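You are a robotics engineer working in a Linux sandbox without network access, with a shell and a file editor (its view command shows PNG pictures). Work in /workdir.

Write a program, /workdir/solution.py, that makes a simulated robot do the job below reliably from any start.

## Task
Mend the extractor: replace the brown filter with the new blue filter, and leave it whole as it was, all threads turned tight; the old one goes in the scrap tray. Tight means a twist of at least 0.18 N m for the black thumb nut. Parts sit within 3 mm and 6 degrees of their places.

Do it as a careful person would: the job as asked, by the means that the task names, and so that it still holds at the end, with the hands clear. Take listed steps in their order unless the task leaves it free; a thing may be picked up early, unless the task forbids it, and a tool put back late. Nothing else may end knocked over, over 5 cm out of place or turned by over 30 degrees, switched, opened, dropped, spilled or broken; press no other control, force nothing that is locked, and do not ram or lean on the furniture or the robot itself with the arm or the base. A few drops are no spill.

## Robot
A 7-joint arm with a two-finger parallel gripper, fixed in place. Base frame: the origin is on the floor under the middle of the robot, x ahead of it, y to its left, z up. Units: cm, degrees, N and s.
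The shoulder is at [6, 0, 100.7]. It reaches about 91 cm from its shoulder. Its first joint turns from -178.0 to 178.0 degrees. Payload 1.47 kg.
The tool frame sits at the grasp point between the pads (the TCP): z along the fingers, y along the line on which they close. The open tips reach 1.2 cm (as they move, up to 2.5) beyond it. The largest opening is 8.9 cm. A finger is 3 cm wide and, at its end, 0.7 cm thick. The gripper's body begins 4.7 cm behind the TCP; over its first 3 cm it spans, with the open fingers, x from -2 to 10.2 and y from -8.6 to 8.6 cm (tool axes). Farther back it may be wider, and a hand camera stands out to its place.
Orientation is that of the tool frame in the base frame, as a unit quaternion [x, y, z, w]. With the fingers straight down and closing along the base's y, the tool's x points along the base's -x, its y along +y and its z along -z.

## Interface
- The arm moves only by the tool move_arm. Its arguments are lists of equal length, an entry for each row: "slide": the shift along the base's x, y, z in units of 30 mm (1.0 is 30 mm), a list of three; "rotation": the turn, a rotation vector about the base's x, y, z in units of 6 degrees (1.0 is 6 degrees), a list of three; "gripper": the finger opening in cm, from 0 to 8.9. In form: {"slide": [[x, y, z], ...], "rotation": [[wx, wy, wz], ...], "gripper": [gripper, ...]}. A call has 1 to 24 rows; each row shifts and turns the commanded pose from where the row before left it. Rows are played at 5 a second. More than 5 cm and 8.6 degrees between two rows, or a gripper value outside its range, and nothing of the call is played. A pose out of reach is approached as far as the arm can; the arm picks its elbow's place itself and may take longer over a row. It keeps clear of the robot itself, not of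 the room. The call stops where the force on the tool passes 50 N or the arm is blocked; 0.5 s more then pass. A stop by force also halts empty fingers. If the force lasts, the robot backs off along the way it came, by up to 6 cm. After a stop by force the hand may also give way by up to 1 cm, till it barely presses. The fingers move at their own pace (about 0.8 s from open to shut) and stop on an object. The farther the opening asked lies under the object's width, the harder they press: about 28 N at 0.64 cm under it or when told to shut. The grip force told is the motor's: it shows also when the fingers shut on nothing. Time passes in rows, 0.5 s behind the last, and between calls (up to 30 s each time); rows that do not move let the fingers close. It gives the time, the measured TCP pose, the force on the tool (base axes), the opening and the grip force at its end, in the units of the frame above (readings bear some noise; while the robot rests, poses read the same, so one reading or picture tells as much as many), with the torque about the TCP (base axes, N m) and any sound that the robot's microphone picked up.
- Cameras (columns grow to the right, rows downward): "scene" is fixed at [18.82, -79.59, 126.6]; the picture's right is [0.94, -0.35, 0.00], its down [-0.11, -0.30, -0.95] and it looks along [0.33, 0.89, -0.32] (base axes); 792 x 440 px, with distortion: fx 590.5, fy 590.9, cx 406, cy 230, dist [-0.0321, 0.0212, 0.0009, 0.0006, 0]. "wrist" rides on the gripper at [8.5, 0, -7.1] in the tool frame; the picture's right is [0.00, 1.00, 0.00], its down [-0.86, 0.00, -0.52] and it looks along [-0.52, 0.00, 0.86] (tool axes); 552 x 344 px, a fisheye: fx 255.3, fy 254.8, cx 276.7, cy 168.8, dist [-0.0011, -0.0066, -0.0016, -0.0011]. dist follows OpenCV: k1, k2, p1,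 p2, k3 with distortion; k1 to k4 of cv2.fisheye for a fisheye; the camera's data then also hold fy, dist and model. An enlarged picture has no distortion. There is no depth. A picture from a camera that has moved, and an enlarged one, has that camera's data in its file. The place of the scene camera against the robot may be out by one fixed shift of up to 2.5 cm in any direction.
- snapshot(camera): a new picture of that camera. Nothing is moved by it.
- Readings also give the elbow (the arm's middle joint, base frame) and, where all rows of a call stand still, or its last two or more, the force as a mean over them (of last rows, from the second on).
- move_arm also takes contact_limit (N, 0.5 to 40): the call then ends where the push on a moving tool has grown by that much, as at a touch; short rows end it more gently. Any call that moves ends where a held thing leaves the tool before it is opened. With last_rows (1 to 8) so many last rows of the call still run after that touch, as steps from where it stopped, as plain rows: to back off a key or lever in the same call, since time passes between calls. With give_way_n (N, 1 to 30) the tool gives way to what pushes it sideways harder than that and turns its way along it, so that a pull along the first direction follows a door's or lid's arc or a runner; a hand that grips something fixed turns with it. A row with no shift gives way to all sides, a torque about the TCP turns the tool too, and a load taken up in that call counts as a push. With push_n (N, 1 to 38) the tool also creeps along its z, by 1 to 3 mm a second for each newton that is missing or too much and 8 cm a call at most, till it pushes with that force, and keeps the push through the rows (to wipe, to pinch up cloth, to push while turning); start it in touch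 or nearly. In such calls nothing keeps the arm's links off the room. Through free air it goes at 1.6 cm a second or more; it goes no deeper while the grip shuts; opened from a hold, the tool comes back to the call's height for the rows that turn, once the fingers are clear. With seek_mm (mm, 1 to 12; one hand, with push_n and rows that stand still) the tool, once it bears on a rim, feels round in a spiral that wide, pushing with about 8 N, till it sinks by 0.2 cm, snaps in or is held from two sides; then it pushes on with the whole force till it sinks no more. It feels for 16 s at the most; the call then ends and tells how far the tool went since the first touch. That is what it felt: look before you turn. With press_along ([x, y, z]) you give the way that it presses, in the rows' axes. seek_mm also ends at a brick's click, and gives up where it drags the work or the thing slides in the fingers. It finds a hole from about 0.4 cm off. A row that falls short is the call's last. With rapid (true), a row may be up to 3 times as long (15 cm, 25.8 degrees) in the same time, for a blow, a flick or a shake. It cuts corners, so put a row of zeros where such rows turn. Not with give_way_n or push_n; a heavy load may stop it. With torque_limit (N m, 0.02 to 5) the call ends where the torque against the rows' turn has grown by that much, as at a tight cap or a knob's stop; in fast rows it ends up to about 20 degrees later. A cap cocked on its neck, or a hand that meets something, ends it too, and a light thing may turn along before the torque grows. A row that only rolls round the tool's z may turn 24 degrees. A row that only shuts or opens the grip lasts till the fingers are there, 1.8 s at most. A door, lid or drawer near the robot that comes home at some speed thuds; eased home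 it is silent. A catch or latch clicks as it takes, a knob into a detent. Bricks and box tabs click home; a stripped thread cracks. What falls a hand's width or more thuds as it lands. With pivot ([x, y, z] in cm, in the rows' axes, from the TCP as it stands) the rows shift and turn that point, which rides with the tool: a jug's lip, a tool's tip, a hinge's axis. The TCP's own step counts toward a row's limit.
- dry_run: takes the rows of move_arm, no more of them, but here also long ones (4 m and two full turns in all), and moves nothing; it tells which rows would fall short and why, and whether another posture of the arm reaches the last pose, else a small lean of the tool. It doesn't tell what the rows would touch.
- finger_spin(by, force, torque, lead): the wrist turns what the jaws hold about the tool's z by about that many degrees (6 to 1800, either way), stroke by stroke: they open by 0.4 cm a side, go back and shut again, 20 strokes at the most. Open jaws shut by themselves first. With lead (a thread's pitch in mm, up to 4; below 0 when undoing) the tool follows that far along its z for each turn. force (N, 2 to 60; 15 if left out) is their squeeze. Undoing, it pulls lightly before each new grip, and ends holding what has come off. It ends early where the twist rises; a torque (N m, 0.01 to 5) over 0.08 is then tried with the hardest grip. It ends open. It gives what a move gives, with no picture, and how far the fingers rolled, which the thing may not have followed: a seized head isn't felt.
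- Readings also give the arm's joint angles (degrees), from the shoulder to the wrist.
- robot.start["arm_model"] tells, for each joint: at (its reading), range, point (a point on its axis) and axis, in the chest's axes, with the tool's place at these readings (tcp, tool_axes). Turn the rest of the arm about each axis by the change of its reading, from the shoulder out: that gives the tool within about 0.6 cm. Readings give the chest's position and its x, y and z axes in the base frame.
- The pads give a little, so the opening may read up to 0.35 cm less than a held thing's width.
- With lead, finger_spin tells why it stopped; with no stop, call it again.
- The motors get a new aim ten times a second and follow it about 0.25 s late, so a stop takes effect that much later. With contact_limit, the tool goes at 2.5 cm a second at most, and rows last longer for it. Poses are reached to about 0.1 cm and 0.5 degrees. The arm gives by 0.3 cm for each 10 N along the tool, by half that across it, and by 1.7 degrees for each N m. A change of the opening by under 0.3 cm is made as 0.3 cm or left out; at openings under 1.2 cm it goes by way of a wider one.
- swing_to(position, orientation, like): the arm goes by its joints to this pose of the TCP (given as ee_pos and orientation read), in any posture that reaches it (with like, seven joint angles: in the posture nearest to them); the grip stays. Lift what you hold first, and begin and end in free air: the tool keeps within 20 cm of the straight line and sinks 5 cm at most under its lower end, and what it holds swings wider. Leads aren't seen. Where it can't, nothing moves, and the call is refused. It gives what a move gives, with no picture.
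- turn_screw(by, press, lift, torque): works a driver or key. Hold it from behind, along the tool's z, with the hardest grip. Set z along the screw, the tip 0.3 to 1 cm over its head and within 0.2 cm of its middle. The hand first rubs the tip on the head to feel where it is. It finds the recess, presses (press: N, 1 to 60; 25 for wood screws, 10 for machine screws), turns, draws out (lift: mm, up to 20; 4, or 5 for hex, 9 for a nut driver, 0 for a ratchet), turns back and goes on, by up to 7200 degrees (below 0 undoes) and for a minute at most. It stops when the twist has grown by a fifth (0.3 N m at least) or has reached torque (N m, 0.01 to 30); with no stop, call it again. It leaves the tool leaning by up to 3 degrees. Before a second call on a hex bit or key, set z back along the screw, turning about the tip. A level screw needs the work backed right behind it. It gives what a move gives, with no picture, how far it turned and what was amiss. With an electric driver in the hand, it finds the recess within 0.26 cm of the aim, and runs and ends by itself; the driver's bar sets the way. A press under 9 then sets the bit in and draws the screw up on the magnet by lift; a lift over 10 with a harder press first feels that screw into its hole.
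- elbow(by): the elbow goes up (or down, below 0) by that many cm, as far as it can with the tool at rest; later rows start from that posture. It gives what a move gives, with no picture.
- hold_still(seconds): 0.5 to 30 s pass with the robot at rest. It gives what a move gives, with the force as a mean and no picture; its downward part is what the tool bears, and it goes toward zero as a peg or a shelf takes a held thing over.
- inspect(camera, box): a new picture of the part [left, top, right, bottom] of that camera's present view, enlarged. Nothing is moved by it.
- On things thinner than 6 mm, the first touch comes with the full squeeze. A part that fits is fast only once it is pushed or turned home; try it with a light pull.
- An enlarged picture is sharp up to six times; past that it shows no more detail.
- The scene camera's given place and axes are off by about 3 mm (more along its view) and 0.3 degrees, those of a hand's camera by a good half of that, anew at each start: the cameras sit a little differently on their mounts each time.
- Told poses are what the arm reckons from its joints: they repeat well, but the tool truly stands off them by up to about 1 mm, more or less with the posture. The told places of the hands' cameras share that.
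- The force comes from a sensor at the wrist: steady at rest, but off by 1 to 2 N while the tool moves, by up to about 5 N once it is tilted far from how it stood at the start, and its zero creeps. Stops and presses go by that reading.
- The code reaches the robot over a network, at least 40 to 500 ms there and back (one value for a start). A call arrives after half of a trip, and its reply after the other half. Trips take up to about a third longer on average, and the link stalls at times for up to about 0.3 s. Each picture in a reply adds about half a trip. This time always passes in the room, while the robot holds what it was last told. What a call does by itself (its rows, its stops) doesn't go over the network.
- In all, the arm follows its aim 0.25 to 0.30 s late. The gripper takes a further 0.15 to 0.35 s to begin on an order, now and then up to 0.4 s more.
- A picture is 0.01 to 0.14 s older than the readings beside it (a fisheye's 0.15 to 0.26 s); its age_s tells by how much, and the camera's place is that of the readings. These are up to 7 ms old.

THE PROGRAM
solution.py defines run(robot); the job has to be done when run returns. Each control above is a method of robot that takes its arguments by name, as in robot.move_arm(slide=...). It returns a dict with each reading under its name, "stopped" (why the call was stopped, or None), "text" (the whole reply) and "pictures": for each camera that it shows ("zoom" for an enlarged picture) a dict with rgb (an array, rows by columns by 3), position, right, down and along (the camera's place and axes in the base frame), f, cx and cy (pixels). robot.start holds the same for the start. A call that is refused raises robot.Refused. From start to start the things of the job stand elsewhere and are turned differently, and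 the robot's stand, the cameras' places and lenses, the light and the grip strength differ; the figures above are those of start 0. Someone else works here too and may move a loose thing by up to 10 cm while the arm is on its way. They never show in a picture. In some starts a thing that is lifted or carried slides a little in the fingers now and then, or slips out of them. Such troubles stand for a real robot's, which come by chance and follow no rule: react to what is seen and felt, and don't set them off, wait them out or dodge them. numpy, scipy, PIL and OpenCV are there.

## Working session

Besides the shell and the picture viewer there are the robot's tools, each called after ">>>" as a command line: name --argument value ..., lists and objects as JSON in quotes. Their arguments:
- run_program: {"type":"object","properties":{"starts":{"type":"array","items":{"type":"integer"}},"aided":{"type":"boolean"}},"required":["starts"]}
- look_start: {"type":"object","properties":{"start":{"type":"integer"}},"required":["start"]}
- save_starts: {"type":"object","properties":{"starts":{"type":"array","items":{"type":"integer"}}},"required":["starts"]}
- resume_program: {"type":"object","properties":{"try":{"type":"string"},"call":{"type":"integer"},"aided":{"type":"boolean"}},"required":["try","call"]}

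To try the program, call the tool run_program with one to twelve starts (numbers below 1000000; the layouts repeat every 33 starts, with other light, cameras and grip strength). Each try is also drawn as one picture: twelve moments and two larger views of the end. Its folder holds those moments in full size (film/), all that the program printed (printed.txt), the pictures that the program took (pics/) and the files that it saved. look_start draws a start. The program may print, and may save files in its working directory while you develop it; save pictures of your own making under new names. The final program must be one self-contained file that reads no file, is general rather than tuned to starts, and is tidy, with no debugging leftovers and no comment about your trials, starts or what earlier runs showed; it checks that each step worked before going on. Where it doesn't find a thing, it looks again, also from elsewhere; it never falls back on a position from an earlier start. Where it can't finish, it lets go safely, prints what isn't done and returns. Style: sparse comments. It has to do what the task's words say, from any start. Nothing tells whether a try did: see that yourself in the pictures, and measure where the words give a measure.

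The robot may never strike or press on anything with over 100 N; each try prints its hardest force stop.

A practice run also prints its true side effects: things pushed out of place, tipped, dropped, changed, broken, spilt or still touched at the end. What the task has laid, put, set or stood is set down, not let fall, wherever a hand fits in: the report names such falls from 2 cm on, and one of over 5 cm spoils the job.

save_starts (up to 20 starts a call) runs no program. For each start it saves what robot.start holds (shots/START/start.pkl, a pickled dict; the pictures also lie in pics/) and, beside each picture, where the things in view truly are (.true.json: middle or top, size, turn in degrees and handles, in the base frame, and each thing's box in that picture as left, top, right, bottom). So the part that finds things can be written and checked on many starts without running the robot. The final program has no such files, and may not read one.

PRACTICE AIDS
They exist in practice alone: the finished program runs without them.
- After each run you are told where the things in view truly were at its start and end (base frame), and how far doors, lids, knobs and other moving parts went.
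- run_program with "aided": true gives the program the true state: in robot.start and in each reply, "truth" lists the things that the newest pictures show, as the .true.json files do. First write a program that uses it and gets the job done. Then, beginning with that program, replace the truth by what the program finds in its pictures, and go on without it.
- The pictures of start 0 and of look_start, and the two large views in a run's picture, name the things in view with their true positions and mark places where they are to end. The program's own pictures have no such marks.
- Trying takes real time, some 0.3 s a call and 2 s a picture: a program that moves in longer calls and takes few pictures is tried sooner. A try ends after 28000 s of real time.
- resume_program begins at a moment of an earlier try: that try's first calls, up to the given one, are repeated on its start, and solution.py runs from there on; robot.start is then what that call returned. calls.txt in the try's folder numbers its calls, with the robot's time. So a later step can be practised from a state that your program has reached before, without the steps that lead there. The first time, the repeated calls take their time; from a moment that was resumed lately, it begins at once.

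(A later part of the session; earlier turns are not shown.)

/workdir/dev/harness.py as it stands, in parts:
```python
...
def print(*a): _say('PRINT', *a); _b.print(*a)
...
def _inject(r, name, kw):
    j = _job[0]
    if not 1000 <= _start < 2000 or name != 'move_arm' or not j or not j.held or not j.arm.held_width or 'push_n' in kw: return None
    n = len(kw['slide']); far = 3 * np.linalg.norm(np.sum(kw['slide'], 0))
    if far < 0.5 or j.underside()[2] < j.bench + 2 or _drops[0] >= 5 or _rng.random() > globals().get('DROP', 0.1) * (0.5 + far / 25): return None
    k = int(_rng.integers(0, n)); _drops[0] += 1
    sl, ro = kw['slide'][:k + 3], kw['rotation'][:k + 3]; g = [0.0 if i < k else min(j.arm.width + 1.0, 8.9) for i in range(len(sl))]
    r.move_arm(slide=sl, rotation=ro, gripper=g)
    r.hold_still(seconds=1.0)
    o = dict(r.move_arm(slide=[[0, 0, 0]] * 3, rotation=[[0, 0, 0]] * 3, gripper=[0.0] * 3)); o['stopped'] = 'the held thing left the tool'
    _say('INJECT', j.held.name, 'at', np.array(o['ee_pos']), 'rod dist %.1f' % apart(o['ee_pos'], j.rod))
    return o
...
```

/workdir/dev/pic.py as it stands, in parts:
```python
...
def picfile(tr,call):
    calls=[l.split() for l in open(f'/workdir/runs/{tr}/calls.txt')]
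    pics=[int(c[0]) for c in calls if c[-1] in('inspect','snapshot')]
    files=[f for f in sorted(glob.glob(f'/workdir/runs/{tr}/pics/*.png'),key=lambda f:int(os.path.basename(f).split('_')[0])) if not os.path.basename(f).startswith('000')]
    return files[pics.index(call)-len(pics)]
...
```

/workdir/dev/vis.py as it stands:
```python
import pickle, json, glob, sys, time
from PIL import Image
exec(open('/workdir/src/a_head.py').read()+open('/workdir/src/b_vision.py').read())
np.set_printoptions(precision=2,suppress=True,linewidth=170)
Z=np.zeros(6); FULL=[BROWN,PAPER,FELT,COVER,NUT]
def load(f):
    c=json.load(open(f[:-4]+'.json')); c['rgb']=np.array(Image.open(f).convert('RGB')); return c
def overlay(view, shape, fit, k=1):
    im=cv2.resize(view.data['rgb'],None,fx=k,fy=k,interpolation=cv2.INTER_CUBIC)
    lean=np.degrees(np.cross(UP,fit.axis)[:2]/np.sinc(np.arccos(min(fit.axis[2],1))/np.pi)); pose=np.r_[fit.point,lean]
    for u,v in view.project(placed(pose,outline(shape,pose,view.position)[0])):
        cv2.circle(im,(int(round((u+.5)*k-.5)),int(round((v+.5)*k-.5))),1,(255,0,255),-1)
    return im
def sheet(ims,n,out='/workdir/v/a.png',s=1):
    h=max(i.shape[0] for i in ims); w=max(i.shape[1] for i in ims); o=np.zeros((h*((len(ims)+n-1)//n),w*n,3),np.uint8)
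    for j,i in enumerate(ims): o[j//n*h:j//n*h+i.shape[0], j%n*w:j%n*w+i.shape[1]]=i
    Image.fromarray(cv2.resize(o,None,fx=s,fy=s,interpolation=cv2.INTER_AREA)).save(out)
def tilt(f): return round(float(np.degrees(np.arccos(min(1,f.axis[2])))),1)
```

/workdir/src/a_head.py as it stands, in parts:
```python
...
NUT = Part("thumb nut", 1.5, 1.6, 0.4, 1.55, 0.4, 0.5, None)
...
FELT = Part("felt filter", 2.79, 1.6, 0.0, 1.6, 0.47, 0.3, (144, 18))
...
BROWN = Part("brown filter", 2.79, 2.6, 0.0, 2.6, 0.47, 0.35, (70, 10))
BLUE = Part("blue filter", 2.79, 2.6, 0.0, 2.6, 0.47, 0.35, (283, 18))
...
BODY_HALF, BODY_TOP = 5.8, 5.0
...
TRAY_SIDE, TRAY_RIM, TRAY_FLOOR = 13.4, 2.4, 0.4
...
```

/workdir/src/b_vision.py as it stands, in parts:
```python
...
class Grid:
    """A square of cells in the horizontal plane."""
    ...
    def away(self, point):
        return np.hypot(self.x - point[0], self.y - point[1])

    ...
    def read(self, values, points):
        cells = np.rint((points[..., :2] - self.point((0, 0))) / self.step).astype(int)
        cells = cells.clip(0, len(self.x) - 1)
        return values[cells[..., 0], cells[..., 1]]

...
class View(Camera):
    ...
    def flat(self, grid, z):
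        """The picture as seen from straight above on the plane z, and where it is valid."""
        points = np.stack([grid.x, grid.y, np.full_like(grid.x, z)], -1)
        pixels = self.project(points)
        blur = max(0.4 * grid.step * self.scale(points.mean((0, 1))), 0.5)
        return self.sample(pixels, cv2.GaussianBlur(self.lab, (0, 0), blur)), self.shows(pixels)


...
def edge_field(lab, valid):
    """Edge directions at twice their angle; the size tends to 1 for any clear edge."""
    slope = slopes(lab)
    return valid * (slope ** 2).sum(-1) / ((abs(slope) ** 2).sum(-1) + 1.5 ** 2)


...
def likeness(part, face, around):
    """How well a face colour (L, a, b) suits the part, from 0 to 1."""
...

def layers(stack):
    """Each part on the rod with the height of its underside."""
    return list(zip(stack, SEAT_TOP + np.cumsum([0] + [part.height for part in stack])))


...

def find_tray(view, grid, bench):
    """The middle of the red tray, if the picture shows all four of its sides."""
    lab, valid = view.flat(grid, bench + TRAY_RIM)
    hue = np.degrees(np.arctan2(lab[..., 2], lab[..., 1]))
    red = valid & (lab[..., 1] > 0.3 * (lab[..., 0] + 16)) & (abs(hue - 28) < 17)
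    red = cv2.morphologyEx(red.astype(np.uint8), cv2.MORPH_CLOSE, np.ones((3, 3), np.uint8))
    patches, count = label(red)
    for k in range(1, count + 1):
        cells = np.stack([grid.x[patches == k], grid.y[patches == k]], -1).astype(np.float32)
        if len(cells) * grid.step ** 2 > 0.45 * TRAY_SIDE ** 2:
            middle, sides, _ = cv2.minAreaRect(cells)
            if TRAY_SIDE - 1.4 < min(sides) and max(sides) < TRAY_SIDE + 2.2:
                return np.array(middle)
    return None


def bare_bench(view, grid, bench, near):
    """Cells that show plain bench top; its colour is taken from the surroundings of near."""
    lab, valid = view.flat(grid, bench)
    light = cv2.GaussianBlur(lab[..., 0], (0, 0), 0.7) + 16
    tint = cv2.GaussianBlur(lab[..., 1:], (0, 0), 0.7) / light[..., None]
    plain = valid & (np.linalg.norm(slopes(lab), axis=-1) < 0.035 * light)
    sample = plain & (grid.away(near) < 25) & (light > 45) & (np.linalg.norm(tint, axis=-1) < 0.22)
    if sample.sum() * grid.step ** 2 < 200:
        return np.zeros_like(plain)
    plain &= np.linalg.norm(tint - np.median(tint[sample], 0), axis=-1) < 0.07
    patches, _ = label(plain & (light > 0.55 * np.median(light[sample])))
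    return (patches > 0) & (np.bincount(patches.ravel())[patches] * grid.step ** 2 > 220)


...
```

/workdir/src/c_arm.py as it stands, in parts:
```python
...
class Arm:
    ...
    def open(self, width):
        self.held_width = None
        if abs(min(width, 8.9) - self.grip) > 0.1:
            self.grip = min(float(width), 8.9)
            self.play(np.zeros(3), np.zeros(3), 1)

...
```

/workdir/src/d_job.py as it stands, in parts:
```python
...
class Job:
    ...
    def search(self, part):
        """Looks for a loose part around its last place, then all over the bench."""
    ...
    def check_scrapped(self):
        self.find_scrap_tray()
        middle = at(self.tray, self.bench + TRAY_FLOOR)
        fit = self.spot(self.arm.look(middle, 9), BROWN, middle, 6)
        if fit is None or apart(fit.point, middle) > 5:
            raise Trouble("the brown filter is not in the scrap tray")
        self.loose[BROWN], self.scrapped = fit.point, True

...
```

>>> run_program --starts '[16,17,18,19,21,22,23,24,25,27,28,33]' --aided true

```text
start 16: the program ran to its end; ended at 820 s after 243 calls; force stops 0; side effects: none; picture: runs/017_start16/film.png
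truly, at the start (base frame, cm): white fume extractor middle [54.9, 27.7, 81.3], turned -148.0 degrees; blue filter middle [53.9, 57.1, 75.7], turned -70.0 degrees; pleated paper filter middle [54.9, 27.7, 83.4], turned -148.0 degrees; green felt filter middle [54.9, 27.7, 85.4], turned -148.0 degrees; grey filter cover middle [54.9, 27.7, 86.7], turned -148.0 degrees; black thumb nut middle [54.9, 27.7, 88.1], turned -148.0 degrees; brown filter middle [54.9, 27.7, 80.9], turned -148.0 degrees; scrap tray top [51.7, 6.0, 74.4], turned -102.0 degrees; scrap tray middle [51.7, 6.0, 75.2], turned -102.0 degrees
truly, at the end (base frame, cm): white fume extractor middle [54.9, 27.7, 81.3], turned -148.0 degrees; blue filter middle [54.8, 27.6, 80.9], turned -94.0 degrees; pleated paper filter middle [54.8, 27.6, 83.4], turned -147.0 degrees; green felt filter middle [54.9, 27.7, 85.4], turned -148.0 degrees; grey filter cover middle [54.9, 27.6, 86.7], turned -148.0 degrees; black thumb nut middle [54.9, 27.7, 88.1], turned -2.0 degrees; brown filter middle [51.7, 6.2, 75.7], turned -169.0 degrees; scrap tray top [51.7, 6.0, 74.4], turned -102.0 degrees; scrap tray middle [51.7, 6.0, 75.2], turned -102.0 degrees; extractor leaflet middle [80.2, 30.8, 87.3], turned -93.0 degrees
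16 calls 243 sim 819.0 done True troubles 0 []

start 17: the program ran to its end; ended at 858 s after 241 calls; force stops 0; side effects: none; picture: runs/017_start17/film.png
truly, at the start (base frame, cm): white fume extractor middle [58.4, 39.8, 81.3], turned -50.0 degrees; blue filter middle [55.8, 66.0, 75.7], turned -104.0 degrees; pleated paper filter middle [58.4, 39.8, 83.4], turned -50.0 degrees; green felt filter middle [58.4, 39.8, 85.4], turned -50.0 degrees; grey filter cover middle [58.4, 39.8, 86.7], turned -50.0 degrees; black thumb nut middle [58.4, 39.8, 88.1], turned -50.0 degrees; brown filter middle [58.4, 39.8, 80.9], turned -50.0 degrees; scrap tray top [57.4, 14.0, 74.4], turned -126.0 degrees; scrap tray middle [57.4, 14.0, 75.2], turned -126.0 degrees
truly, at the end (base frame, cm): white fume extractor middle [58.4, 39.8, 81.3], turned -50.0 degrees; blue filter middle [58.4, 39.8, 80.9], turned -120.0 degrees; pleated paper filter middle [58.4, 39.8, 83.4], turned -50.0 degrees; green felt filter middle [58.4, 39.8, 85.4], turned -50.0 degrees; grey filter cover middle [58.4, 39.8, 86.7], turned -50.0 degrees; black thumb nut middle [58.4, 39.8, 88.1], turned -86.0 degrees; brown filter middle [57.3, 14.2, 75.7], turned -72.0 degrees; scrap tray top [57.4, 14.0, 74.4], turned -126.0 degrees; scrap tray middle [57.4, 14.0, 75.2], turned -126.0 degrees; extractor leaflet middle [84.7, 30.7, 87.3], turned -81.0 degrees; spares tray middle [55.8, 66.0, 74.6], turned -104.0 degrees
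17 calls 241 sim 857.0 done True troubles 0 []

start 18: the program ran to its end; ended at 781 s after 243 calls; force stops 0; side effects: none; picture: runs/017_start18/film.png
truly, at the start (base frame, cm): white fume extractor middle [47.3, 30.9, 81.3], turned -111.0 degrees; blue filter middle [49.9, 60.4, 75.7], turned -116.0 degrees; pleated paper filter middle [47.3, 30.9, 83.4], turned -111.0 degrees; green felt filter middle [47.3, 30.9, 85.4], turned -111.0 degrees; grey filter cover middle [47.3, 30.9, 86.7], turned -111.0 degrees; black thumb nut middle [47.3, 30.9, 88.1], turned -111.0 degrees; brown filter middle [47.3, 30.9, 80.9], turned -111.0 degrees; scrap tray top [52.6, 11.1, 74.4], turned -79.0 degrees
truly, at the end (base frame, cm): white fume extractor middle [47.3, 30.9, 81.3], turned -111.0 degrees; blue filter middle [47.3, 30.9, 80.9], turned -154.0 degrees; pleated paper filter middle [47.4, 30.9, 83.4], turned -109.0 degrees; green felt filter middle [47.4, 30.9, 85.4], turned -109.0 degrees; grey filter cover middle [47.4, 30.9, 86.7], turned -131.0 degrees; black thumb nut middle [47.3, 30.9, 88.1], turned -150.0 degrees; brown filter middle [52.5, 11.2, 75.7], turned -112.0 degrees; scrap tray top [52.6, 11.1, 74.4], turned -79.0 degrees; scrap tray middle [52.6, 11.1, 75.2], turned -79.0 degrees
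18 calls 243 sim 780.5 done True troubles 0 []

start 19: the program ran to its end; ended at 755 s after 243 calls; force stops 0; side effects: none; picture: runs/017_start19/film.png
truly, at the start (base frame, cm): white fume extractor middle [61.3, 31.5, 81.3], turned -116.0 degrees; blue filter middle [53.8, 56.9, 75.7], turned -107.0 degrees; pleated paper filter middle [61.3, 31.5, 83.4], turned -116.0 degrees; green felt filter middle [61.3, 31.5, 85.4], turned -116.0 degrees; grey filter cover middle [61.3, 31.5, 86.7], turned -116.0 degrees; black thumb nut middle [61.3, 31.5, 88.1], turned -116.0 degrees; brown filter middle [61.3, 31.5, 80.9], turned -116.0 degrees; scrap tray top [54.8, 5.6, 74.4], turned -96.0 degrees; scrap tray middle [54.8, 5.6, 75.2], turned -96.0 degrees
truly, at the end (base frame, cm): white fume extractor middle [61.3, 31.5, 81.3], turned -116.0 degrees; blue filter middle [61.3, 31.5, 80.9], turned -128.0 degrees; pleated paper filter middle [61.3, 31.5, 83.4], turned -116.0 degrees; green felt filter middle [61.3, 31.5, 85.4], turned -116.0 degrees; grey filter cover middle [61.2, 31.5, 86.7], turned -116.0 degrees; black thumb nut middle [61.3, 31.5, 88.1], turned -150.0 degrees; brown filter middle [54.8, 5.7, 75.7], turned -139.0 degrees; scrap tray top [54.8, 5.6, 74.4], turned -96.0 degrees; extractor leaflet middle [82.7, 33.3, 87.3], turned -87.0 degrees; scrap tray middle [54.8, 5.6, 75.2], turned -96.0 degrees; spares tray middle [53.8, 56.9, 74.6], turned -107.0 degrees
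19 calls 243 sim 755.2 done True troubles 0 []

start 21: the program ran to its end; ended at 775 s after 242 calls; force stops 0; side effects: none; picture: runs/017_start21/film.png
truly, at the start (base frame, cm): white fume extractor middle [61.3, 28.8, 81.3], turned -71.0 degrees; blue filter middle [59.0, 52.5, 75.7], turned -125.0 degrees; pleated paper filter middle [61.3, 28.8, 83.4], turned -71.0 degrees; green felt filter middle [61.3, 28.8, 85.4], turned -71.0 degrees; grey filter cover middle [61.3, 28.8, 86.7], turned -71.0 degrees; black thumb nut middle [61.3, 28.8, 88.1], turned -71.0 degrees; brown filter middle [61.3, 28.8, 80.9], turned -71.0 degrees; scrap tray top [60.6, 3.4, 74.4], turned -110.0 degrees; spares tray middle [59.0, 52.5, 74.6], turned -125.0 degrees
truly, at the end (base frame, cm): white fume extractor middle [61.3, 28.9, 81.3], turned -71.0 degrees; blue filter middle [61.3, 28.9, 80.9], turned -142.0 degrees; pleated paper filter middle [61.3, 28.8, 83.4], turned -74.0 degrees; green felt filter middle [61.3, 28.8, 85.4], turned -74.0 degrees; grey filter cover middle [61.3, 28.8, 86.7], turned -72.0 degrees; black thumb nut middle [61.3, 28.9, 88.1], turned -117.0 degrees; brown filter middle [60.6, 3.6, 75.7], turned -96.0 degrees; scrap tray top [60.6, 3.4, 74.4], turned -110.0 degrees; scrap tray middle [60.6, 3.4, 75.2], turned -110.0 degrees; extractor leaflet middle [88.1, 20.2, 87.3], turned -89.0 degrees; spares tray middle [59.0, 52.5, 74.6], turned -125.0 degrees
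21 calls 242 sim 774.5 done True troubles 0 []

start 22: the program ran to its end; ended at 781 s after 252 calls; force stops 0; side effects: none; picture: runs/017_start22/film.png
truly, at the start (base frame, cm): white fume extractor middle [65.0, 29.2, 81.3], turned -66.0 degrees; blue filter middle [57.9, 56.7, 75.7], turned -99.0 degrees; pleated paper filter middle [65.0, 29.2, 83.4], turned -66.0 degrees; green felt filter middle [65.0, 29.2, 85.4], turned -66.0 degrees; grey filter cover middle [65.0, 29.2, 86.7], turned -66.0 degrees; black thumb nut middle [65.0, 29.2, 88.1], turned -66.0 degrees; brown filter middle [65.0, 29.2, 80.9], turned -66.0 degrees; scrap tray top [53.5, 3.4, 74.4], turned -70.0 degrees; scrap tray middle [53.5, 3.4, 75.2], turned -70.0 degrees
truly, at the end (base frame, cm): white fume extractor middle [65.0, 29.2, 81.3], turned -66.0 degrees; blue filter middle [65.1, 29.2, 80.9], turned -120.0 degrees; pleated paper filter middle [65.1, 29.2, 83.4], turned -72.0 degrees; green felt filter middle [65.1, 29.2, 85.4], turned -100.0 degrees; grey filter cover middle [65.0, 29.2, 86.7], turned -66.0 degrees; black thumb nut middle [65.0, 29.2, 88.1], turned -115.0 degrees; brown filter middle [53.5, 3.5, 75.7], turned -88.0 degrees; scrap tray top [53.5, 3.4, 74.4], turned -70.0 degrees; extractor leaflet middle [89.2, 24.4, 87.3], turned -89.0 degrees; scrap tray middle [53.5, 3.4, 75.2], turned -70.0 degrees; spares tray middle [57.9, 56.7, 74.6], turned -99.0 degrees
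22 calls 252 sim 780.4 done True troubles 0 []

start 23: the program ran to its end; ended at 741 s after 241 calls; force stops 0; side effects: none; picture: runs/017_start23/film.png
truly, at the start (base frame, cm): white fume extractor middle [57.7, 35.6, 81.3], turned -157.0 degrees; blue filter middle [63.5, 56.5, 75.7], turned -96.0 degrees; pleated paper filter middle [57.7, 35.6, 83.4], turned -157.0 degrees; green felt filter middle [57.7, 35.6, 85.4], turned -157.0 degrees; grey filter cover middle [57.7, 35.6, 86.7], turned -157.0 degrees; black thumb nut middle [57.7, 35.6, 88.1], turned -157.0 degrees; brown filter middle [57.7, 35.6, 80.9], turned -157.0 degrees; scrap tray top [58.0, 9.6, 74.4], turned -97.0 degrees; scrap tray middle [58.0, 9.6, 75.2], turned -97.0 degrees
truly, at the end (base frame, cm): white fume extractor middle [57.7, 35.6, 81.3], turned -157.0 degrees; blue filter middle [57.7, 35.6, 80.9], turned -106.0 degrees; pleated paper filter middle [57.7, 35.7, 83.4], turned -158.0 degrees; green felt filter middle [57.7, 35.6, 85.4], turned -157.0 degrees; grey filter cover middle [57.7, 35.7, 86.7], turned -157.0 degrees; black thumb nut middle [57.7, 35.6, 88.1], turned 158.0 degrees; brown filter middle [57.9, 9.7, 75.7], turned 179.0 degrees; scrap tray top [58.0, 9.6, 74.4], turned -97.0 degrees; scrap tray middle [58.0, 9.6, 75.2], turned -97.0 degrees; spares tray middle [63.5, 56.5, 74.6], turned -96.0 degrees
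23 calls 241 sim 740.7 done True troubles 0 []

start 24: the program ran to its end; ended at 764 s after 235 calls; force stops 0; side effects: none; picture: runs/017_start24/film.png
truly, at the start (base frame, cm): white fume extractor middle [59.6, 29.6, 81.3], turned -120.0 degrees; blue filter middle [53.9, 60.3, 75.7], turned -82.0 degrees; pleated paper filter middle [59.6, 29.6, 83.4], turned -120.0 degrees; green felt filter middle [59.6, 29.6, 85.4], turned -120.0 degrees; grey filter cover middle [59.6, 29.6, 86.7], turned -120.0 degrees; black thumb nut middle [59.6, 29.6, 88.1], turned -120.0 degrees; brown filter middle [59.6, 29.6, 80.9], turned -120.0 degrees; scrap tray top [59.5, 10.3, 74.4], turned -105.0 degrees
truly, at the end (base frame, cm): white fume extractor middle [59.6, 29.6, 81.3], turned -120.0 degrees; blue filter middle [59.6, 29.6, 80.9], turned -105.0 degrees; pleated paper filter middle [59.6, 29.6, 83.4], turned -119.0 degrees; green felt filter middle [59.6, 29.6, 85.4], turned -119.0 degrees; grey filter cover middle [59.6, 29.6, 86.7], turned -120.0 degrees; black thumb nut middle [59.6, 29.6, 88.1], turned -159.0 degrees; brown filter middle [59.4, 10.3, 75.7], turned -138.0 degrees; scrap tray top [59.5, 10.3, 74.4], turned -105.0 degrees; scrap tray middle [59.5, 10.3, 75.2], turned -105.0 degrees; extractor leaflet middle [86.3, 37.9, 87.3], turned -80.0 degrees
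24 calls 235 sim 763.8 done True troubles 0 []

start 25: the program ran to its end; ended at 755 s after 240 calls; force stops 0; side effects: none; picture: runs/017_start25/film.png
truly, at the start (base frame, cm): white fume extractor middle [52.6, 23.2, 81.3], turned -132.0 degrees; blue filter middle [60.0, 53.7, 75.7], turned -99.0 degrees; pleated paper filter middle [52.6, 23.2, 83.4], turned -132.0 degrees; green felt filter middle [52.6, 23.2, 85.4], turned -132.0 degrees; grey filter cover middle [52.6, 23.2, 86.7], turned -132.0 degrees; black thumb nut middle [52.6, 23.2, 88.1], turned -132.0 degrees; brown filter middle [52.6, 23.2, 80.9], turned -132.0 degrees; scrap tray top [62.8, 1.6, 74.4], turned -80.0 degrees
truly, at the end (base frame, cm): white fume extractor middle [52.6, 23.2, 81.3], turned -132.0 degrees; blue filter middle [52.6, 23.2, 80.9], turned -127.0 degrees; pleated paper filter middle [52.6, 23.2, 83.4], turned -141.0 degrees; green felt filter middle [52.6, 23.2, 85.4], turned -132.0 degrees; grey filter cover middle [52.6, 23.2, 86.7], turned -132.0 degrees; black thumb nut middle [52.6, 23.2, 88.1], turned -179.0 degrees; brown filter middle [62.9, 1.6, 75.7], turned -147.0 degrees; scrap tray top [62.8, 1.6, 74.4], turned -80.0 degrees; scrap tray middle [62.8, 1.6, 75.2], turned -80.0 degrees
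25 calls 240 sim 754.5 done True troubles 0 []

start 27: the program ran to its end; ended at 818 s after 260 calls; force stops 0; side effects: none; picture: runs/017_start27/film.png
truly, at the start (base frame, cm): white fume extractor middle [63.0, 36.9, 81.3], turned -89.0 degrees; blue filter middle [59.7, 62.5, 75.7], turned -74.0 degrees; pleated paper filter middle [63.0, 36.9, 83.4], turned -89.0 degrees; green felt filter middle [63.0, 36.9, 85.4], turned -89.0 degrees; grey filter cover middle [63.0, 36.9, 86.7], turned -89.0 degrees; black thumb nut middle [63.0, 36.9, 88.1], turned -89.0 degrees; brown filter middle [63.0, 36.9, 80.9], turned -89.0 degrees; scrap tray top [54.8, 9.6, 74.4], turned -62.0 degrees; scrap tray middle [54.8, 9.6, 75.2], turned -62.0 degrees
truly, at the end (base frame, cm): white fume extractor middle [63.1, 36.9, 81.3], turned -89.0 degrees; blue filter middle [63.0, 36.9, 80.9], turned -91.0 degrees; pleated paper filter middle [63.1, 37.0, 83.4], turned 179.0 degrees; green felt filter middle [63.0, 36.9, 85.4], turned -91.0 degrees; grey filter cover middle [63.1, 36.9, 86.7], turned -90.0 degrees; black thumb nut middle [63.1, 36.9, 88.1], turned -140.0 degrees; brown filter middle [54.8, 9.8, 75.7], turned -112.0 degrees; scrap tray top [54.8, 9.6, 74.4], turned -62.0 degrees; extractor leaflet middle [84.5, 41.0, 87.3], turned -102.0 degrees; scrap tray middle [54.8, 9.6, 75.2], turned -62.0 degrees; spares tray middle [59.7, 62.5, 74.6], turned -74.0 degrees
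27 calls 260 sim 817.6 done True troubles 0 []

start 28: the program ran to its end; ended at 764 s after 246 calls; force stops 0; side effects: none; picture: runs/017_start28/film.png
truly, at the start (base frame, cm): white fume extractor middle [49.4, 28.5, 81.3], turned -144.0 degrees; blue filter middle [54.0, 62.2, 75.7], turned -94.0 degrees; pleated paper filter middle [49.4, 28.5, 83.4], turned -144.0 degrees; green felt filter middle [49.4, 28.5, 85.4], turned -144.0 degrees; grey filter cover middle [49.4, 28.5, 86.7], turned -144.0 degrees; black thumb nut middle [49.4, 28.5, 88.1], turned -144.0 degrees; brown filter middle [49.4, 28.5, 80.9], turned -144.0 degrees; scrap tray top [53.8, 4.3, 74.4], turned -101.0 degrees; scrap tray middle [53.8, 4.3, 75.2], turned -101.0 degrees
truly, at the end (base frame, cm): white fume extractor middle [49.4, 28.5, 81.3], turned -144.0 degrees; blue filter middle [49.4, 28.6, 80.9], turned -123.0 degrees; pleated paper filter middle [49.4, 28.6, 83.4], turned -143.0 degrees; green felt filter middle [49.4, 28.6, 85.4], turned -143.0 degrees; grey filter cover middle [49.3, 28.5, 86.7], turned -143.0 degrees; black thumb nut middle [49.4, 28.5, 88.1], turned 178.0 degrees; brown filter middle [53.7, 4.5, 75.7], turned -162.0 degrees; scrap tray top [53.8, 4.3, 74.4], turned -101.0 degrees; scrap tray middle [53.8, 4.3, 75.2], turned -101.0 degrees
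28 calls 246 sim 764.2 done True troubles 0 []

start 33: the program ran to its end; ended at 797 s after 247 calls; force stops 0; side effects: none; picture: runs/017_start33/film.png
truly, at the start (base frame, cm): white fume extractor middle [57.5, 25.5, 81.3], turned -56.0 degrees; blue filter middle [49.8, 61.9, 75.7], turned -83.0 degrees; pleated paper filter middle [57.5, 25.5, 83.4], turned -56.0 degrees; green felt filter middle [57.5, 25.5, 85.4], turned -56.0 degrees; grey filter cover middle [57.5, 25.5, 86.7], turned -56.0 degrees; black thumb nut middle [57.5, 25.5, 88.1], turned -56.0 degrees; brown filter middle [57.5, 25.5, 80.9], turned -56.0 degrees; scrap tray top [53.8, 4.7, 74.4], turned -107.0 degrees; scrap tray middle [53.8, 4.7, 75.2], turned -107.0 degrees
truly, at the end (base frame, cm): white fume extractor middle [57.5, 25.5, 81.3], turned -56.0 degrees; blue filter middle [57.5, 25.5, 80.9], turned -111.0 degrees; pleated paper filter middle [57.4, 25.5, 83.4], turned -55.0 degrees; green felt filter middle [57.5, 25.5, 85.4], turned -52.0 degrees; grey filter cover middle [57.4, 25.5, 86.7], turned -55.0 degrees; black thumb nut middle [57.5, 25.5, 88.1], turned 94.0 degrees; brown filter middle [53.8, 4.8, 75.7], turned -74.0 degrees; scrap tray top [53.8, 4.7, 74.4], turned -107.0 degrees; scrap tray middle [53.8, 4.7, 75.2], turned -107.0 degrees; extractor leaflet middle [83.7, 29.6, 87.3], turned -73.0 degrees
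33 calls 247 sim 796.9 done True troubles 1 ['301:the part slipped out of the fingers']
```

```bash
cd /workdir && python3 dev/sum.py 017 8; grep -n 'left the tool' -B12 -A6 runs/017_start33/log.txt | cut -c1-200 | sed 's/  */ /g'
```

```text
017_start16 seek 0 press 1 | 
017_start17 seek 1 press 0 | 
017_start18 seek 1 press 0 | 
017_start19 seek 3 press 0 | 
017_start21 seek 1 press 0 | 
017_start22 seek 0 press 2 | 495.0 > search felt filter
017_start23 seek 0 press 0 | 
017_start24 seek 2 press 0 | 
017_start25 seek 1 press 1 | 
017_start27 seek 2 press 2 | 439.5 SLID blue filter [-0.1 -0.   0.2] ; 467.4 > search paper filter ; 484.9 < reach_for False
017_start28 seek 1 press 1 | 
017_start33 seek 1 press 0 | 301.9 ! TROUBLE in set_down the part slipped out of the fingers ; 380.8 SLID brown filter [-0.1 -0.   0.1]
```

```bash
cd /workdir && grep -n 'TROUBLE' -B16 -A3 runs/017_start33/log.txt | cut -c1-200 | sed 's/  */ /g'; echo; grep -n '> search paper' -B14 -A42 runs/017_start27/log.txt | cut -c1-170 | sed 's/  */ /g; s/ j3.7 [-0-9.]* [-0-9.]*//'; grep 'TRUE green' runs/017_start22/log.txt | tail -12 | head -6;  grep 'SLID\|hold' runs/017_start33/log.txt | sed 's/  */ /g' | cut -c1-60 | head -20
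```

```text
226- 289.8 TRUE green felt filter [57.4 25.6 92.2] yaw -56.0 tilt 0
227- 291.9 #66 move [40.48 26.44 93.97] y37 t0.2 F [-0.1, 0.3, -0.7] Tz 0.0 w 5.51 j3/7 20.3 -1.9 
228- 291.9 TRUE green felt filter [40.5 26.4 92.2] yaw -45.0 tilt 0
229- 293.7 #67 move [40.55 26.44 87.12] y37 t-0.1 F [0.1, 0.4, 0.0] Tz 0.01 w 5.51 j3/7 20.7 0.5 
230- 293.7 TRUE green felt filter [40.5 26.4 85.3] yaw -45.0 tilt 0
231- 297.3 #68 move {'contact_limit': 6} [40.54 26.49 80.52] y37 t-0.3 F [0.0, 0.1, -0.3] Tz 0.01 w 5.51 j3/7 19.7 4.4 
232- 297.3 TRUE green felt filter [40.5 26.4 78.7] yaw -45.0 tilt 0
233- 297.3 > gauge
234- 297.3 #69 inspect {'box': [170, 118, 383, 331]}
235- 297.3 < fit_shape Fit([40.55 26.5 77.99] lean 0.2 sup 0.88) 
236- 297.3 < gauge True 
237- 297.3 hold [ 0.03 -0.01 2.53] [-0. 0. -1.] world [40.55 26.5 77.99]
238- 300.0 #70 move {'contact_limit': 4} [40.51 26.49 77.69] y37 t0.3 F [-0.2, 0.3, -0.2] Tz 0.01 w 5.56 j3/7 18.5 7.0 STOP row 8: contact
239- 300.0 TRUE green felt filter [40.5 26.4 74.8] yaw -42.0 tilt 0
240- 301.9 #71 move [40.47 26.47 81.73] y37 t0.1 F [0.0, 0.0, -0.5] Tz 0.0 w 0.0 j3/7 20.2 4.0 
241- 301.9 TRUE green felt filter [40.6 26.2 74.8] yaw -42.0 tilt 0
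242: 301.9 ! TROUBLE in set_down the part slipped out of the fingers
243- 301.9 > recover
244- 303.9 #72 move [40.46 26.47 81.72] y37 t0.1 F [0.0, 0.0, -0.4] Tz 0.0 w 7.29 j3/7 20.2 4.0 
245- 306.2 #73 move [40.53 26.46 94.06] y37 t0.1 F [-0.1, 0.2, -0.2] Tz 0.0 w 7.29 j3/7 20.3 -1.3 

442- 458.8 < sits True 
443- 458.8 > shift paper filter thread
444- 458.8 > pick_up paper filter
445- 458.8 < best_hand [8.25 0] 
446- 460.3 #147 move [63.14 36.9 94.06] y33 t32.5 F [-0.1, -0.4, -0.1] Tz 0.02 w 7.12 
447- 462.4 #148 move [53.53 25.62 94.11] y8 t0.2 F [-0.1, -0.2, 0.1] Tz 0.0 w 7.12 
448- 464.2 #149 move [53.58 25.48 87.03] y8 t-0.2 F [0.0, -0.4, 0.2] Tz 0.0 w 7.12 
449- 467.4 #150 move {'contact_limit': 6} [53.5 25.52 81.51] y8 t-0.2 F [-0.3, -0.4, 0.3] Tz 0.0 w 7.12 
450- 467.4 TRUE pleated paper filter [59.7 26.4 75.2] yaw -107.0 tilt 0
451- 467.4 #151 inspect {'box': [186, 94, 366, 274]}
452- 467.4 < find_part [[[59.64 26.37] 0.43]] 
453- 467.4 < fit_shape Fit([59.69 26.36 74.06] lean 0.1 sup 0.34) 
454- 467.4 < find_part [[[59.76 26.37] 0.42]] 
455- 467.4 < fit_shape Fit([59.7 26.36 74.09] lean 0.3 sup 0.34) 
456: 467.4 > search paper filter
457- 467.4 > lookout [53.52 25.53 74.01]
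458- 470.1 #152 move [53.55 25.52 94. ] y8 t-0.1 F [-0.2, -0.4, -0.2] Tz -0.01 w 7.12 
459- 472.0 #153 move [ 48.21 22.71 107. ] y28 t30.0 F [-0.2, -0.4, 0.0] Tz 0.01 w 7.12 
460- 472.0 #154 snapshot {}
461- 472.0 < find_part [[[59.72 26.53] 0.98]] 
462- 472.0 #155 inspect {'box': [246, 75, 328, 157]}
463- 472.0 < find_part [[[59.6 26.41] 0.98]] 
464- 472.0 < fit_shape Fit([59.72 26.41 74.11] lean 0.7 sup 0.99) 
465- 472.0 < face_likeness 0.99 
466- 472.0 < spot Fit([59.72 26.41 74.11] lean 0.7 sup 0.99) 
467- 472.0 < best_hand [26.18 5] 
468- 475.0 #156 move [59.7 26.46 94.06] y26 t5.2 F [0.1, -0.3, 0.1] Tz -0.01 w 7.12 
469- 476.7 #157 move [59.71 26.38 87.08] y26 t4.9 F [0.0, -0.4, -0.1] Tz 0.0 w 7.12 
470- 479.9 #158 move {'contact_limit': 6} [59.8 26.45 81.67] y26 t4.9 F [0.0, -0.3, 0.1] Tz 0.0 w 7.12 
471- 479.9 #159 inspect {'box': [188, 103, 364, 279]}
472- 479.9 < find_part [[[59.72 26.41] 0.97]] 
473- 479.9 < fit_shape Fit([59.69 26.34 74.02] lean 0.2 sup 0.91) 
474- 479.9 < face_likeness 1.00 
475- 479.9 < find_part [[[59.84 26.41] 0.97]] 
476- 479.9 < fit_shape Fit([59.69 26.34 74.02] lean 0.2 sup 0.91) 
477- 479.9 < face_likeness 1.00 
478- 479.9 < spot Fit([59.69 26.34 74.02] lean 0.2 sup 0.91) 
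479- 479.9 > reach_for paper filter [59.69 26.34 74.02] 26.18 5
480- 481.4 #160 move [59.68 26.28 81.71] y26 t5.1 F [0.2, -0.2, 0.2] Tz -0.01 w 7.12 
481- 483.5 #161 move {'contact_limit': 3.5} [59.68 26.34 79.95] y26 t5.0 F [-0.4, -0.8, 0.5] Tz 0.01 w 7.12 STOP row 6: contact
482- 484.9 #162 move [59.62 26.36 83.99] y26 t5.1 F [0.0, -0.5, -0.1] Tz -0.01 w 7.12 
483- 484.9 < reach_for False 
484- 484.9 < best_hand [106.13 15] 
485- 487.0 #163 move [59.65 26.33 94.09] y26 t5.1 F [-0.1, -0.4, -0.1] Tz 0.0 w 7.12 
486- 490.1 #164 move [59.69 26.35 94.07] y106 t15.2 F [-0.3, -0.7, -0.3] Tz -0.03 w 7.12 
487- 491.9 #165 move [59.65 26.33 87.05] y106 t14.7 F [-0.1, -0.5, 0.0] Tz -0.01 w 7.12 
488- 495.0 #166 move {'contact_limit': 6} [59.71 26.38 81.78] y106 t15.1 F [0.0, -0.3, 0.1] Tz 0.0 w 7.12 
489- 495.0 #167 inspect {'box': [190, 118, 360, 288]}
490- 495.0 < find_part [[[59.81 26.34] 0.98]] 
491- 495.0 < fit_shape Fit([59.76 26.3 73.99] lean 0.1 sup 0.96) 
492- 495.0 < face_likeness 1.00 
493- 495.0 < find_part [[[59.69 26.34] 0.95]] 
494- 495.0 < fit_shape Fit([59.76 26.31 74. ] lean 0.1 sup 0.94) 
495- 495.0 < face_likeness 1.00 
496- 495.0 < spot Fit([59.76 26.3 73.99] lean 0.1 sup 0.96) 
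497- 495.0 > reach_for paper filter [59.76 26.3 73.99] 106.13 15
498- 496.5 #168 move [59.78 26.27 81.78] y106 t15.1 F [-0.2, -0.4, 0.1] Tz -0.01 w 7.12 
 312.9             TRUE green felt filter [42.  16.  75.6] yaw -75.0 tilt 1
 315.0             TRUE green felt filter [42.  16.  74.8] yaw -75.0 tilt 0
 495.0           TRUE green felt filter [48.4 15.5 74.8] yaw -77.0 tilt 0
 514.8           TRUE green felt filter [48.4 15.5 78.8] yaw -77.0 tilt 0
 517.4               TRUE green felt filter [48.4 15.6 92.3] yaw -77.0 tilt 0
 519.5               TRUE green felt filter [61.  27.2 92.2] yaw -100.0 tilt 0
 222.1 hold [-0.09 -0.03 3.19] [-0.01 -0.01 -1. ] world [57.
 231.4 hold [-0.1 -0.06 3.15] [-0.01 -0. -1. ] world [39.47 
 255.0 hold [ 0.08 -0.06 2.28] [ 0.02 0. -1. ] world [57.47 
 264.3 hold [ 0.08 -0.01 2.28] [ 0.02 0. -1. ] world [49.51 
 288.0 hold [ 0.01 -0.05 2.56] [-0. -0. -1.] world [57.46 25
 297.3 hold [ 0.03 -0.01 2.53] [-0. 0. -1.] world [40.55 26.
 321.1 hold [ 0.01 -0.06 2.49] [-0. 0.01 -1. ] world [57.44 
 332.0 hold [ 0.04 -0.02 2.4 ] [-0. 0.01 -1. ] world [42. 47
 366.9 hold [-1.75 -0.03 2.58] [ 0.59 -0. -0.81] world [57.4
 380.8 hold [-1.83 -0.04 2.7 ] [ 0.53 0. -0.85] world [53.56
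 421.6 hold [-1.75 -0.02 2.46] [ 0.59 0.01 -0.81] world [49.
 428.1 hold [-1.78 -0.08 2.46] [ 0.59 0.01 -0.81] world [50.
 465.7 hold [ 0.05 -0.02 2.54] [ 0. -0. -1.] world [41.98 47
 471.2 hold [ 0.02 -0.08 2.51] [ 0.01 0. -1. ] world [53.28 
 503.5 hold [-0.01 -0. 2.54] [ 0. -0. -1.] world [40.58 26.3
 508.2 hold [-0.06 -0.06 2.49] [ 0.01 0. -1. ] world [53.42 
 541.2 hold [-0.07 -0.02 2.34] [ 0.02 -0.01 -1. ] world [49.
 546.3 hold [-0.11 -0.08 2.38] [ 0.02 -0.01 -1. ] world [53.
 577.0 hold [-0.09 -0.09 3.17] [-0.01 0. -1. ] world [39.55 
 582.5 hold [-0.07 -0.04 3.12] [-0.01 -0. -1. ] world [53.37
```

```bash
cd /workdir && cat > dev/maps.py <<'E'
# maps.py TRY... : bare/tall maps with parking spots
import sys,re,cv2,numpy as np
ims=[]
for t in sys.argv[1:]:
    L=open(f'/workdir/runs/{t}/log.txt').read(); im=cv2.imread(f'/workdir/runs/{t}/map.png')
    px=lambda p:(int((95-p[1])*4),int((125-p[0])*4))
    for k,m in enumerate(re.findall(r'< free_spot \[(.*?)\]',L)): p=np.array(m.split(),float); cv2.circle(im,px(p),11,(0,255,0),1); cv2.putText(im,str(k),(px(p)[0]-4,px(p)[1]+4),0,.4,(255,255,255))
    p=np.array(re.search(r' rod \[(.*?)\]',L).group(1).split(),float); cv2.circle(im,px(p),33,(255,255,255),1)
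    for r in (36,60): cv2.circle(im,px((6,0)),4*r,(0,255,255),1)
    ims.append(im[100:480,40:600])
while len(ims)%2: ims.append(ims[0]*0)
cv2.imwrite('/workdir/v/a.png',np.vstack([np.hstack(ims[i:i+2]) for i in range(0,len(ims),2)]))
E
python3 dev/maps.py 017_start27 017_start22 017_start18 017_start17
```

```text
(no output)
```

View /workdir/v/a.png

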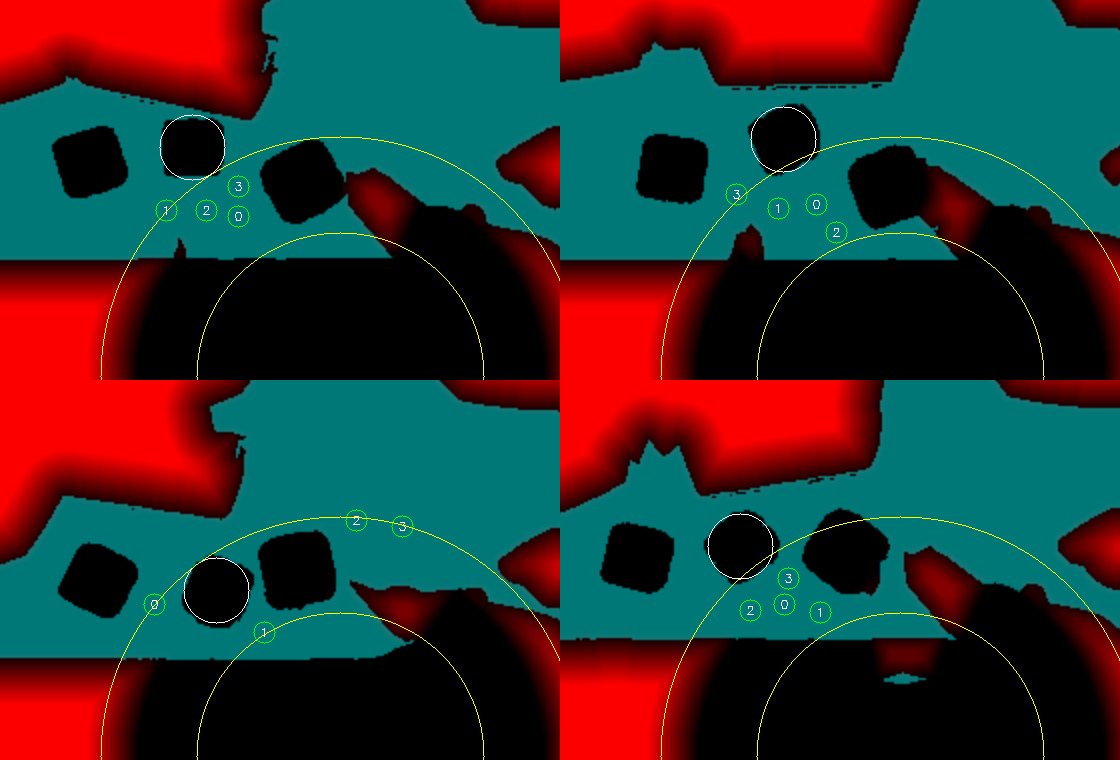

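```bash
cd /workdir && python3 - <<'E'
def rep(a,b,n=1):
    global s
    assert s.count(a)==n,(a,s.count(a))
    s=s.replace(a,b)
p='src/b_vision.py'; s=open(p).read()
rep('''def layers(stack):''','''def find_lumps(view, part, grid, z):
    """Patches of the part's colour and size, however it lies: middle, narrow width and its direction."""
    lab, valid = view.flat(grid, z)
    match = valid & (likeness(part, np.moveaxis(lab, -1, 0), np.percentile(lab[valid, 0], 70)) > 0.4)
    for middle, (wide, narrow), turn in patches(grid, match, 0.8 * part.radius * part.height):
        if 1.8 * part.radius < wide < 2.5 * part.radius:
            yield middle, narrow, turn + 90


def patches(grid, mask, least):
    """The box round each patch of at least that area: middle, sides and the longer side's direction."""
    labels, count = label(cv2.morphologyEx(mask.astype(np.uint8), cv2.MORPH_CLOSE, np.ones((3, 3), np.uint8)))
    for k in 1 + np.flatnonzero(np.bincount(labels.ravel())[1:] * grid.step ** 2 > least):
        cells = np.stack([grid.x[labels == k], grid.y[labels == k]], -1).astype(np.float32)
        middle, sides, turn = cv2.minAreaRect(cells)
        yield np.array(middle), sorted(sides, reverse=True), turn + 90 * (sides[0] < sides[1])


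def layers(stack):'''.replace('labels, count','labels, _'))
rep('''    red = cv2.morphologyEx(red.astype(np.uint8), cv2.MORPH_CLOSE, np.ones((3, 3), np.uint8))
    patches, count = label(red)
    for k in range(1, count + 1):
        cells = np.stack([grid.x[patches == k], grid.y[patches == k]], -1).astype(np.float32)
        if len(cells) * grid.step ** 2 > 0.45 * TRAY_SIDE ** 2:
            middle, sides, _ = cv2.minAreaRect(cells)
            if TRAY_SIDE - 1.4 < min(sides) and max(sides) < TRAY_SIDE + 2.2:
                return np.array(middle)
    return None
''','''    for middle, (wide, narrow), _ in patches(grid, red, 0.45 * TRAY_SIDE ** 2):
        if TRAY_SIDE - 1.4 < narrow and wide < TRAY_SIDE + 2.2:
            return middle
    return None
''')
rep('''def find_tray(view''','''def body_turn(view, rod):
    """The direction of a side of the extractor's square body."""
    grid = Grid(rod, 8.5, 0.2)
    field = edge_field(*view.flat(grid, rod[2] + BODY_TOP))
    return np.degrees(np.angle((field[abs(grid.away(rod) - 6.6) < 1.4] ** 2).sum())) / 4


def find_tray(view''')
rep('''    patches, _ = label(plain & (light > 0.55 * np.median(light[sample])))
    return (patches > 0) & (np.bincount(patches.ravel())[patches] * grid.step ** 2 > 220)''','''    labels, _ = label(plain & (light > 0.55 * np.median(light[sample])))
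    return (labels > 0) & (np.bincount(labels.ravel())[labels] * grid.step ** 2 > 220)''')
open(p,'w').write(s)
E
cat > /tmp/t.py <<'E'
exec(open('/workdir/dev/vis.py').read()); sys.path.insert(0,'/workdir/dev'); from pic import picfile
import re
out=[]
for d in sorted(glob.glob('/workdir/runs/01[57]*')):
    tr=d.split('/')[-1]; L=open(d+'/log.txt').read()
    m=re.search(r'TRUE white fume extractor \[(.*?)\] yaw ([-\d.]+)',L); p=np.array(m.group(1).split(),float); p[2]=74
    call=int(re.findall(r'#(\d+) snapshot',L[:L.index('> chart')])[-1])
    v=View(load(picfile(tr,call)),Z); out.append(round((body_turn(v,p)-float(m.group(2))+45)%90-45))
print(out)
# lumps in the drop run
L=open('/workdir/runs/016_start1001/log.txt').read(); mount=np.array(re.search(r'mount \[(.*?)\]',L).group(1).split(),float)
S=L[L.index('> search brown',L.index('brown filter is not in')):]
for c in re.findall(r'#(\d+) snapshot',S)[:9]:
    v=View(load(picfile('016_start1001',int(c))),mount); g=Grid(v.position,32,.2)
    print(c,v.position,[[(m.round(1),round(n,1),round(t)) for m,n,t in find_lumps(v,P,g,76.5)] for P in (BROWN,NUT,FELT,BLUE)])
E
python3 /tmp/t.py
```

```text
[0, 0, 1, 0, 0, 0, 0, 0, 1, 1, 0, 0, 0, 0, -1, 0, 0, 0, 0, 0, 0, 0, 0, 0]
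337 [ 61.94   7.07 117.47] [[], [(array([86.4, 11.5]), 1.3, 230), (array([87.1, 27. ]), 3.0, 207)], [], []]Traceback (most recent call last):
  File "/tmp/t.py", line 14, in <module>
    v=View(load(picfile('016_start1001',int(c))),mount); g=Grid(v.position,32,.2)
                ~~~~~~~^^^^^^^^^^^^^^^^^^^^^^^^
  File "/workdir/dev/pic.py", line 7, in picfile
    return files[pics.index(call)-len(pics)]
                 ~~~~~~~~~~^^^^^^
ValueError: 341 is not in list
```

```bash
cd /workdir && sed -i "s/k = int(_rng.integers(0, n)); _drops\[0\] += 1/k = int(_rng.integers(0, n)); _drops[0] += 1; _ncall[0] += 2/" dev/harness.py && cat > /tmp/t.py <<'E'
exec(open('/workdir/dev/vis.py').read()); sys.path.insert(0,'/workdir/dev'); from pic import picfile
import re
L=open('/workdir/runs/016_start1001/log.txt').read(); mount=np.array(re.search(r'mount \[(.*?)\]',L).group(1).split(),float)
S=L[L.index('> search brown',L.index('brown filter is not in')):]
ims=[]
for c in re.findall(r'#(\d+) snapshot',S)[:6]:
    v=View(load(picfile('016_start1001',int(c)+10)),mount); g=Grid(v.position,32,.2)
    print(c,v.position,[[(m.round(1).tolist(),round(n,1),round(t)) for m,n,t in find_lumps(v,P,g,76.5)] for P in (BROWN,NUT,FELT,BLUE)]); ims.append(v.data['rgb'])
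sheet(ims[3:5],2)
E
python3 /tmp/t.py
```

```text
337 [ 61.9    7.34 117.39] [[], [([87.0, 26.9], 2.6, 180)], [], []]
341 [ 39.03  47.53 122.39] [[], [], [], []]
343 [ 60.26  19.8  122.36] [[], [([86.9, 25.4], 2.4, 180)], [], []]
345 [ 61.85 -14.95 122.4 ] [[([54.3, -42.5], 3.0, 180)], [([88.2, 15.9], 2.2, 270)], [], []]
347 [ 43.17 -44.19 122.32] [[([54.6, -42.4], 3.6, 180)], [], [], []]
350 [ 63.78   0.21 122.38] [[], [([93.1, 27.0], 2.2, 180)], [], []]
```

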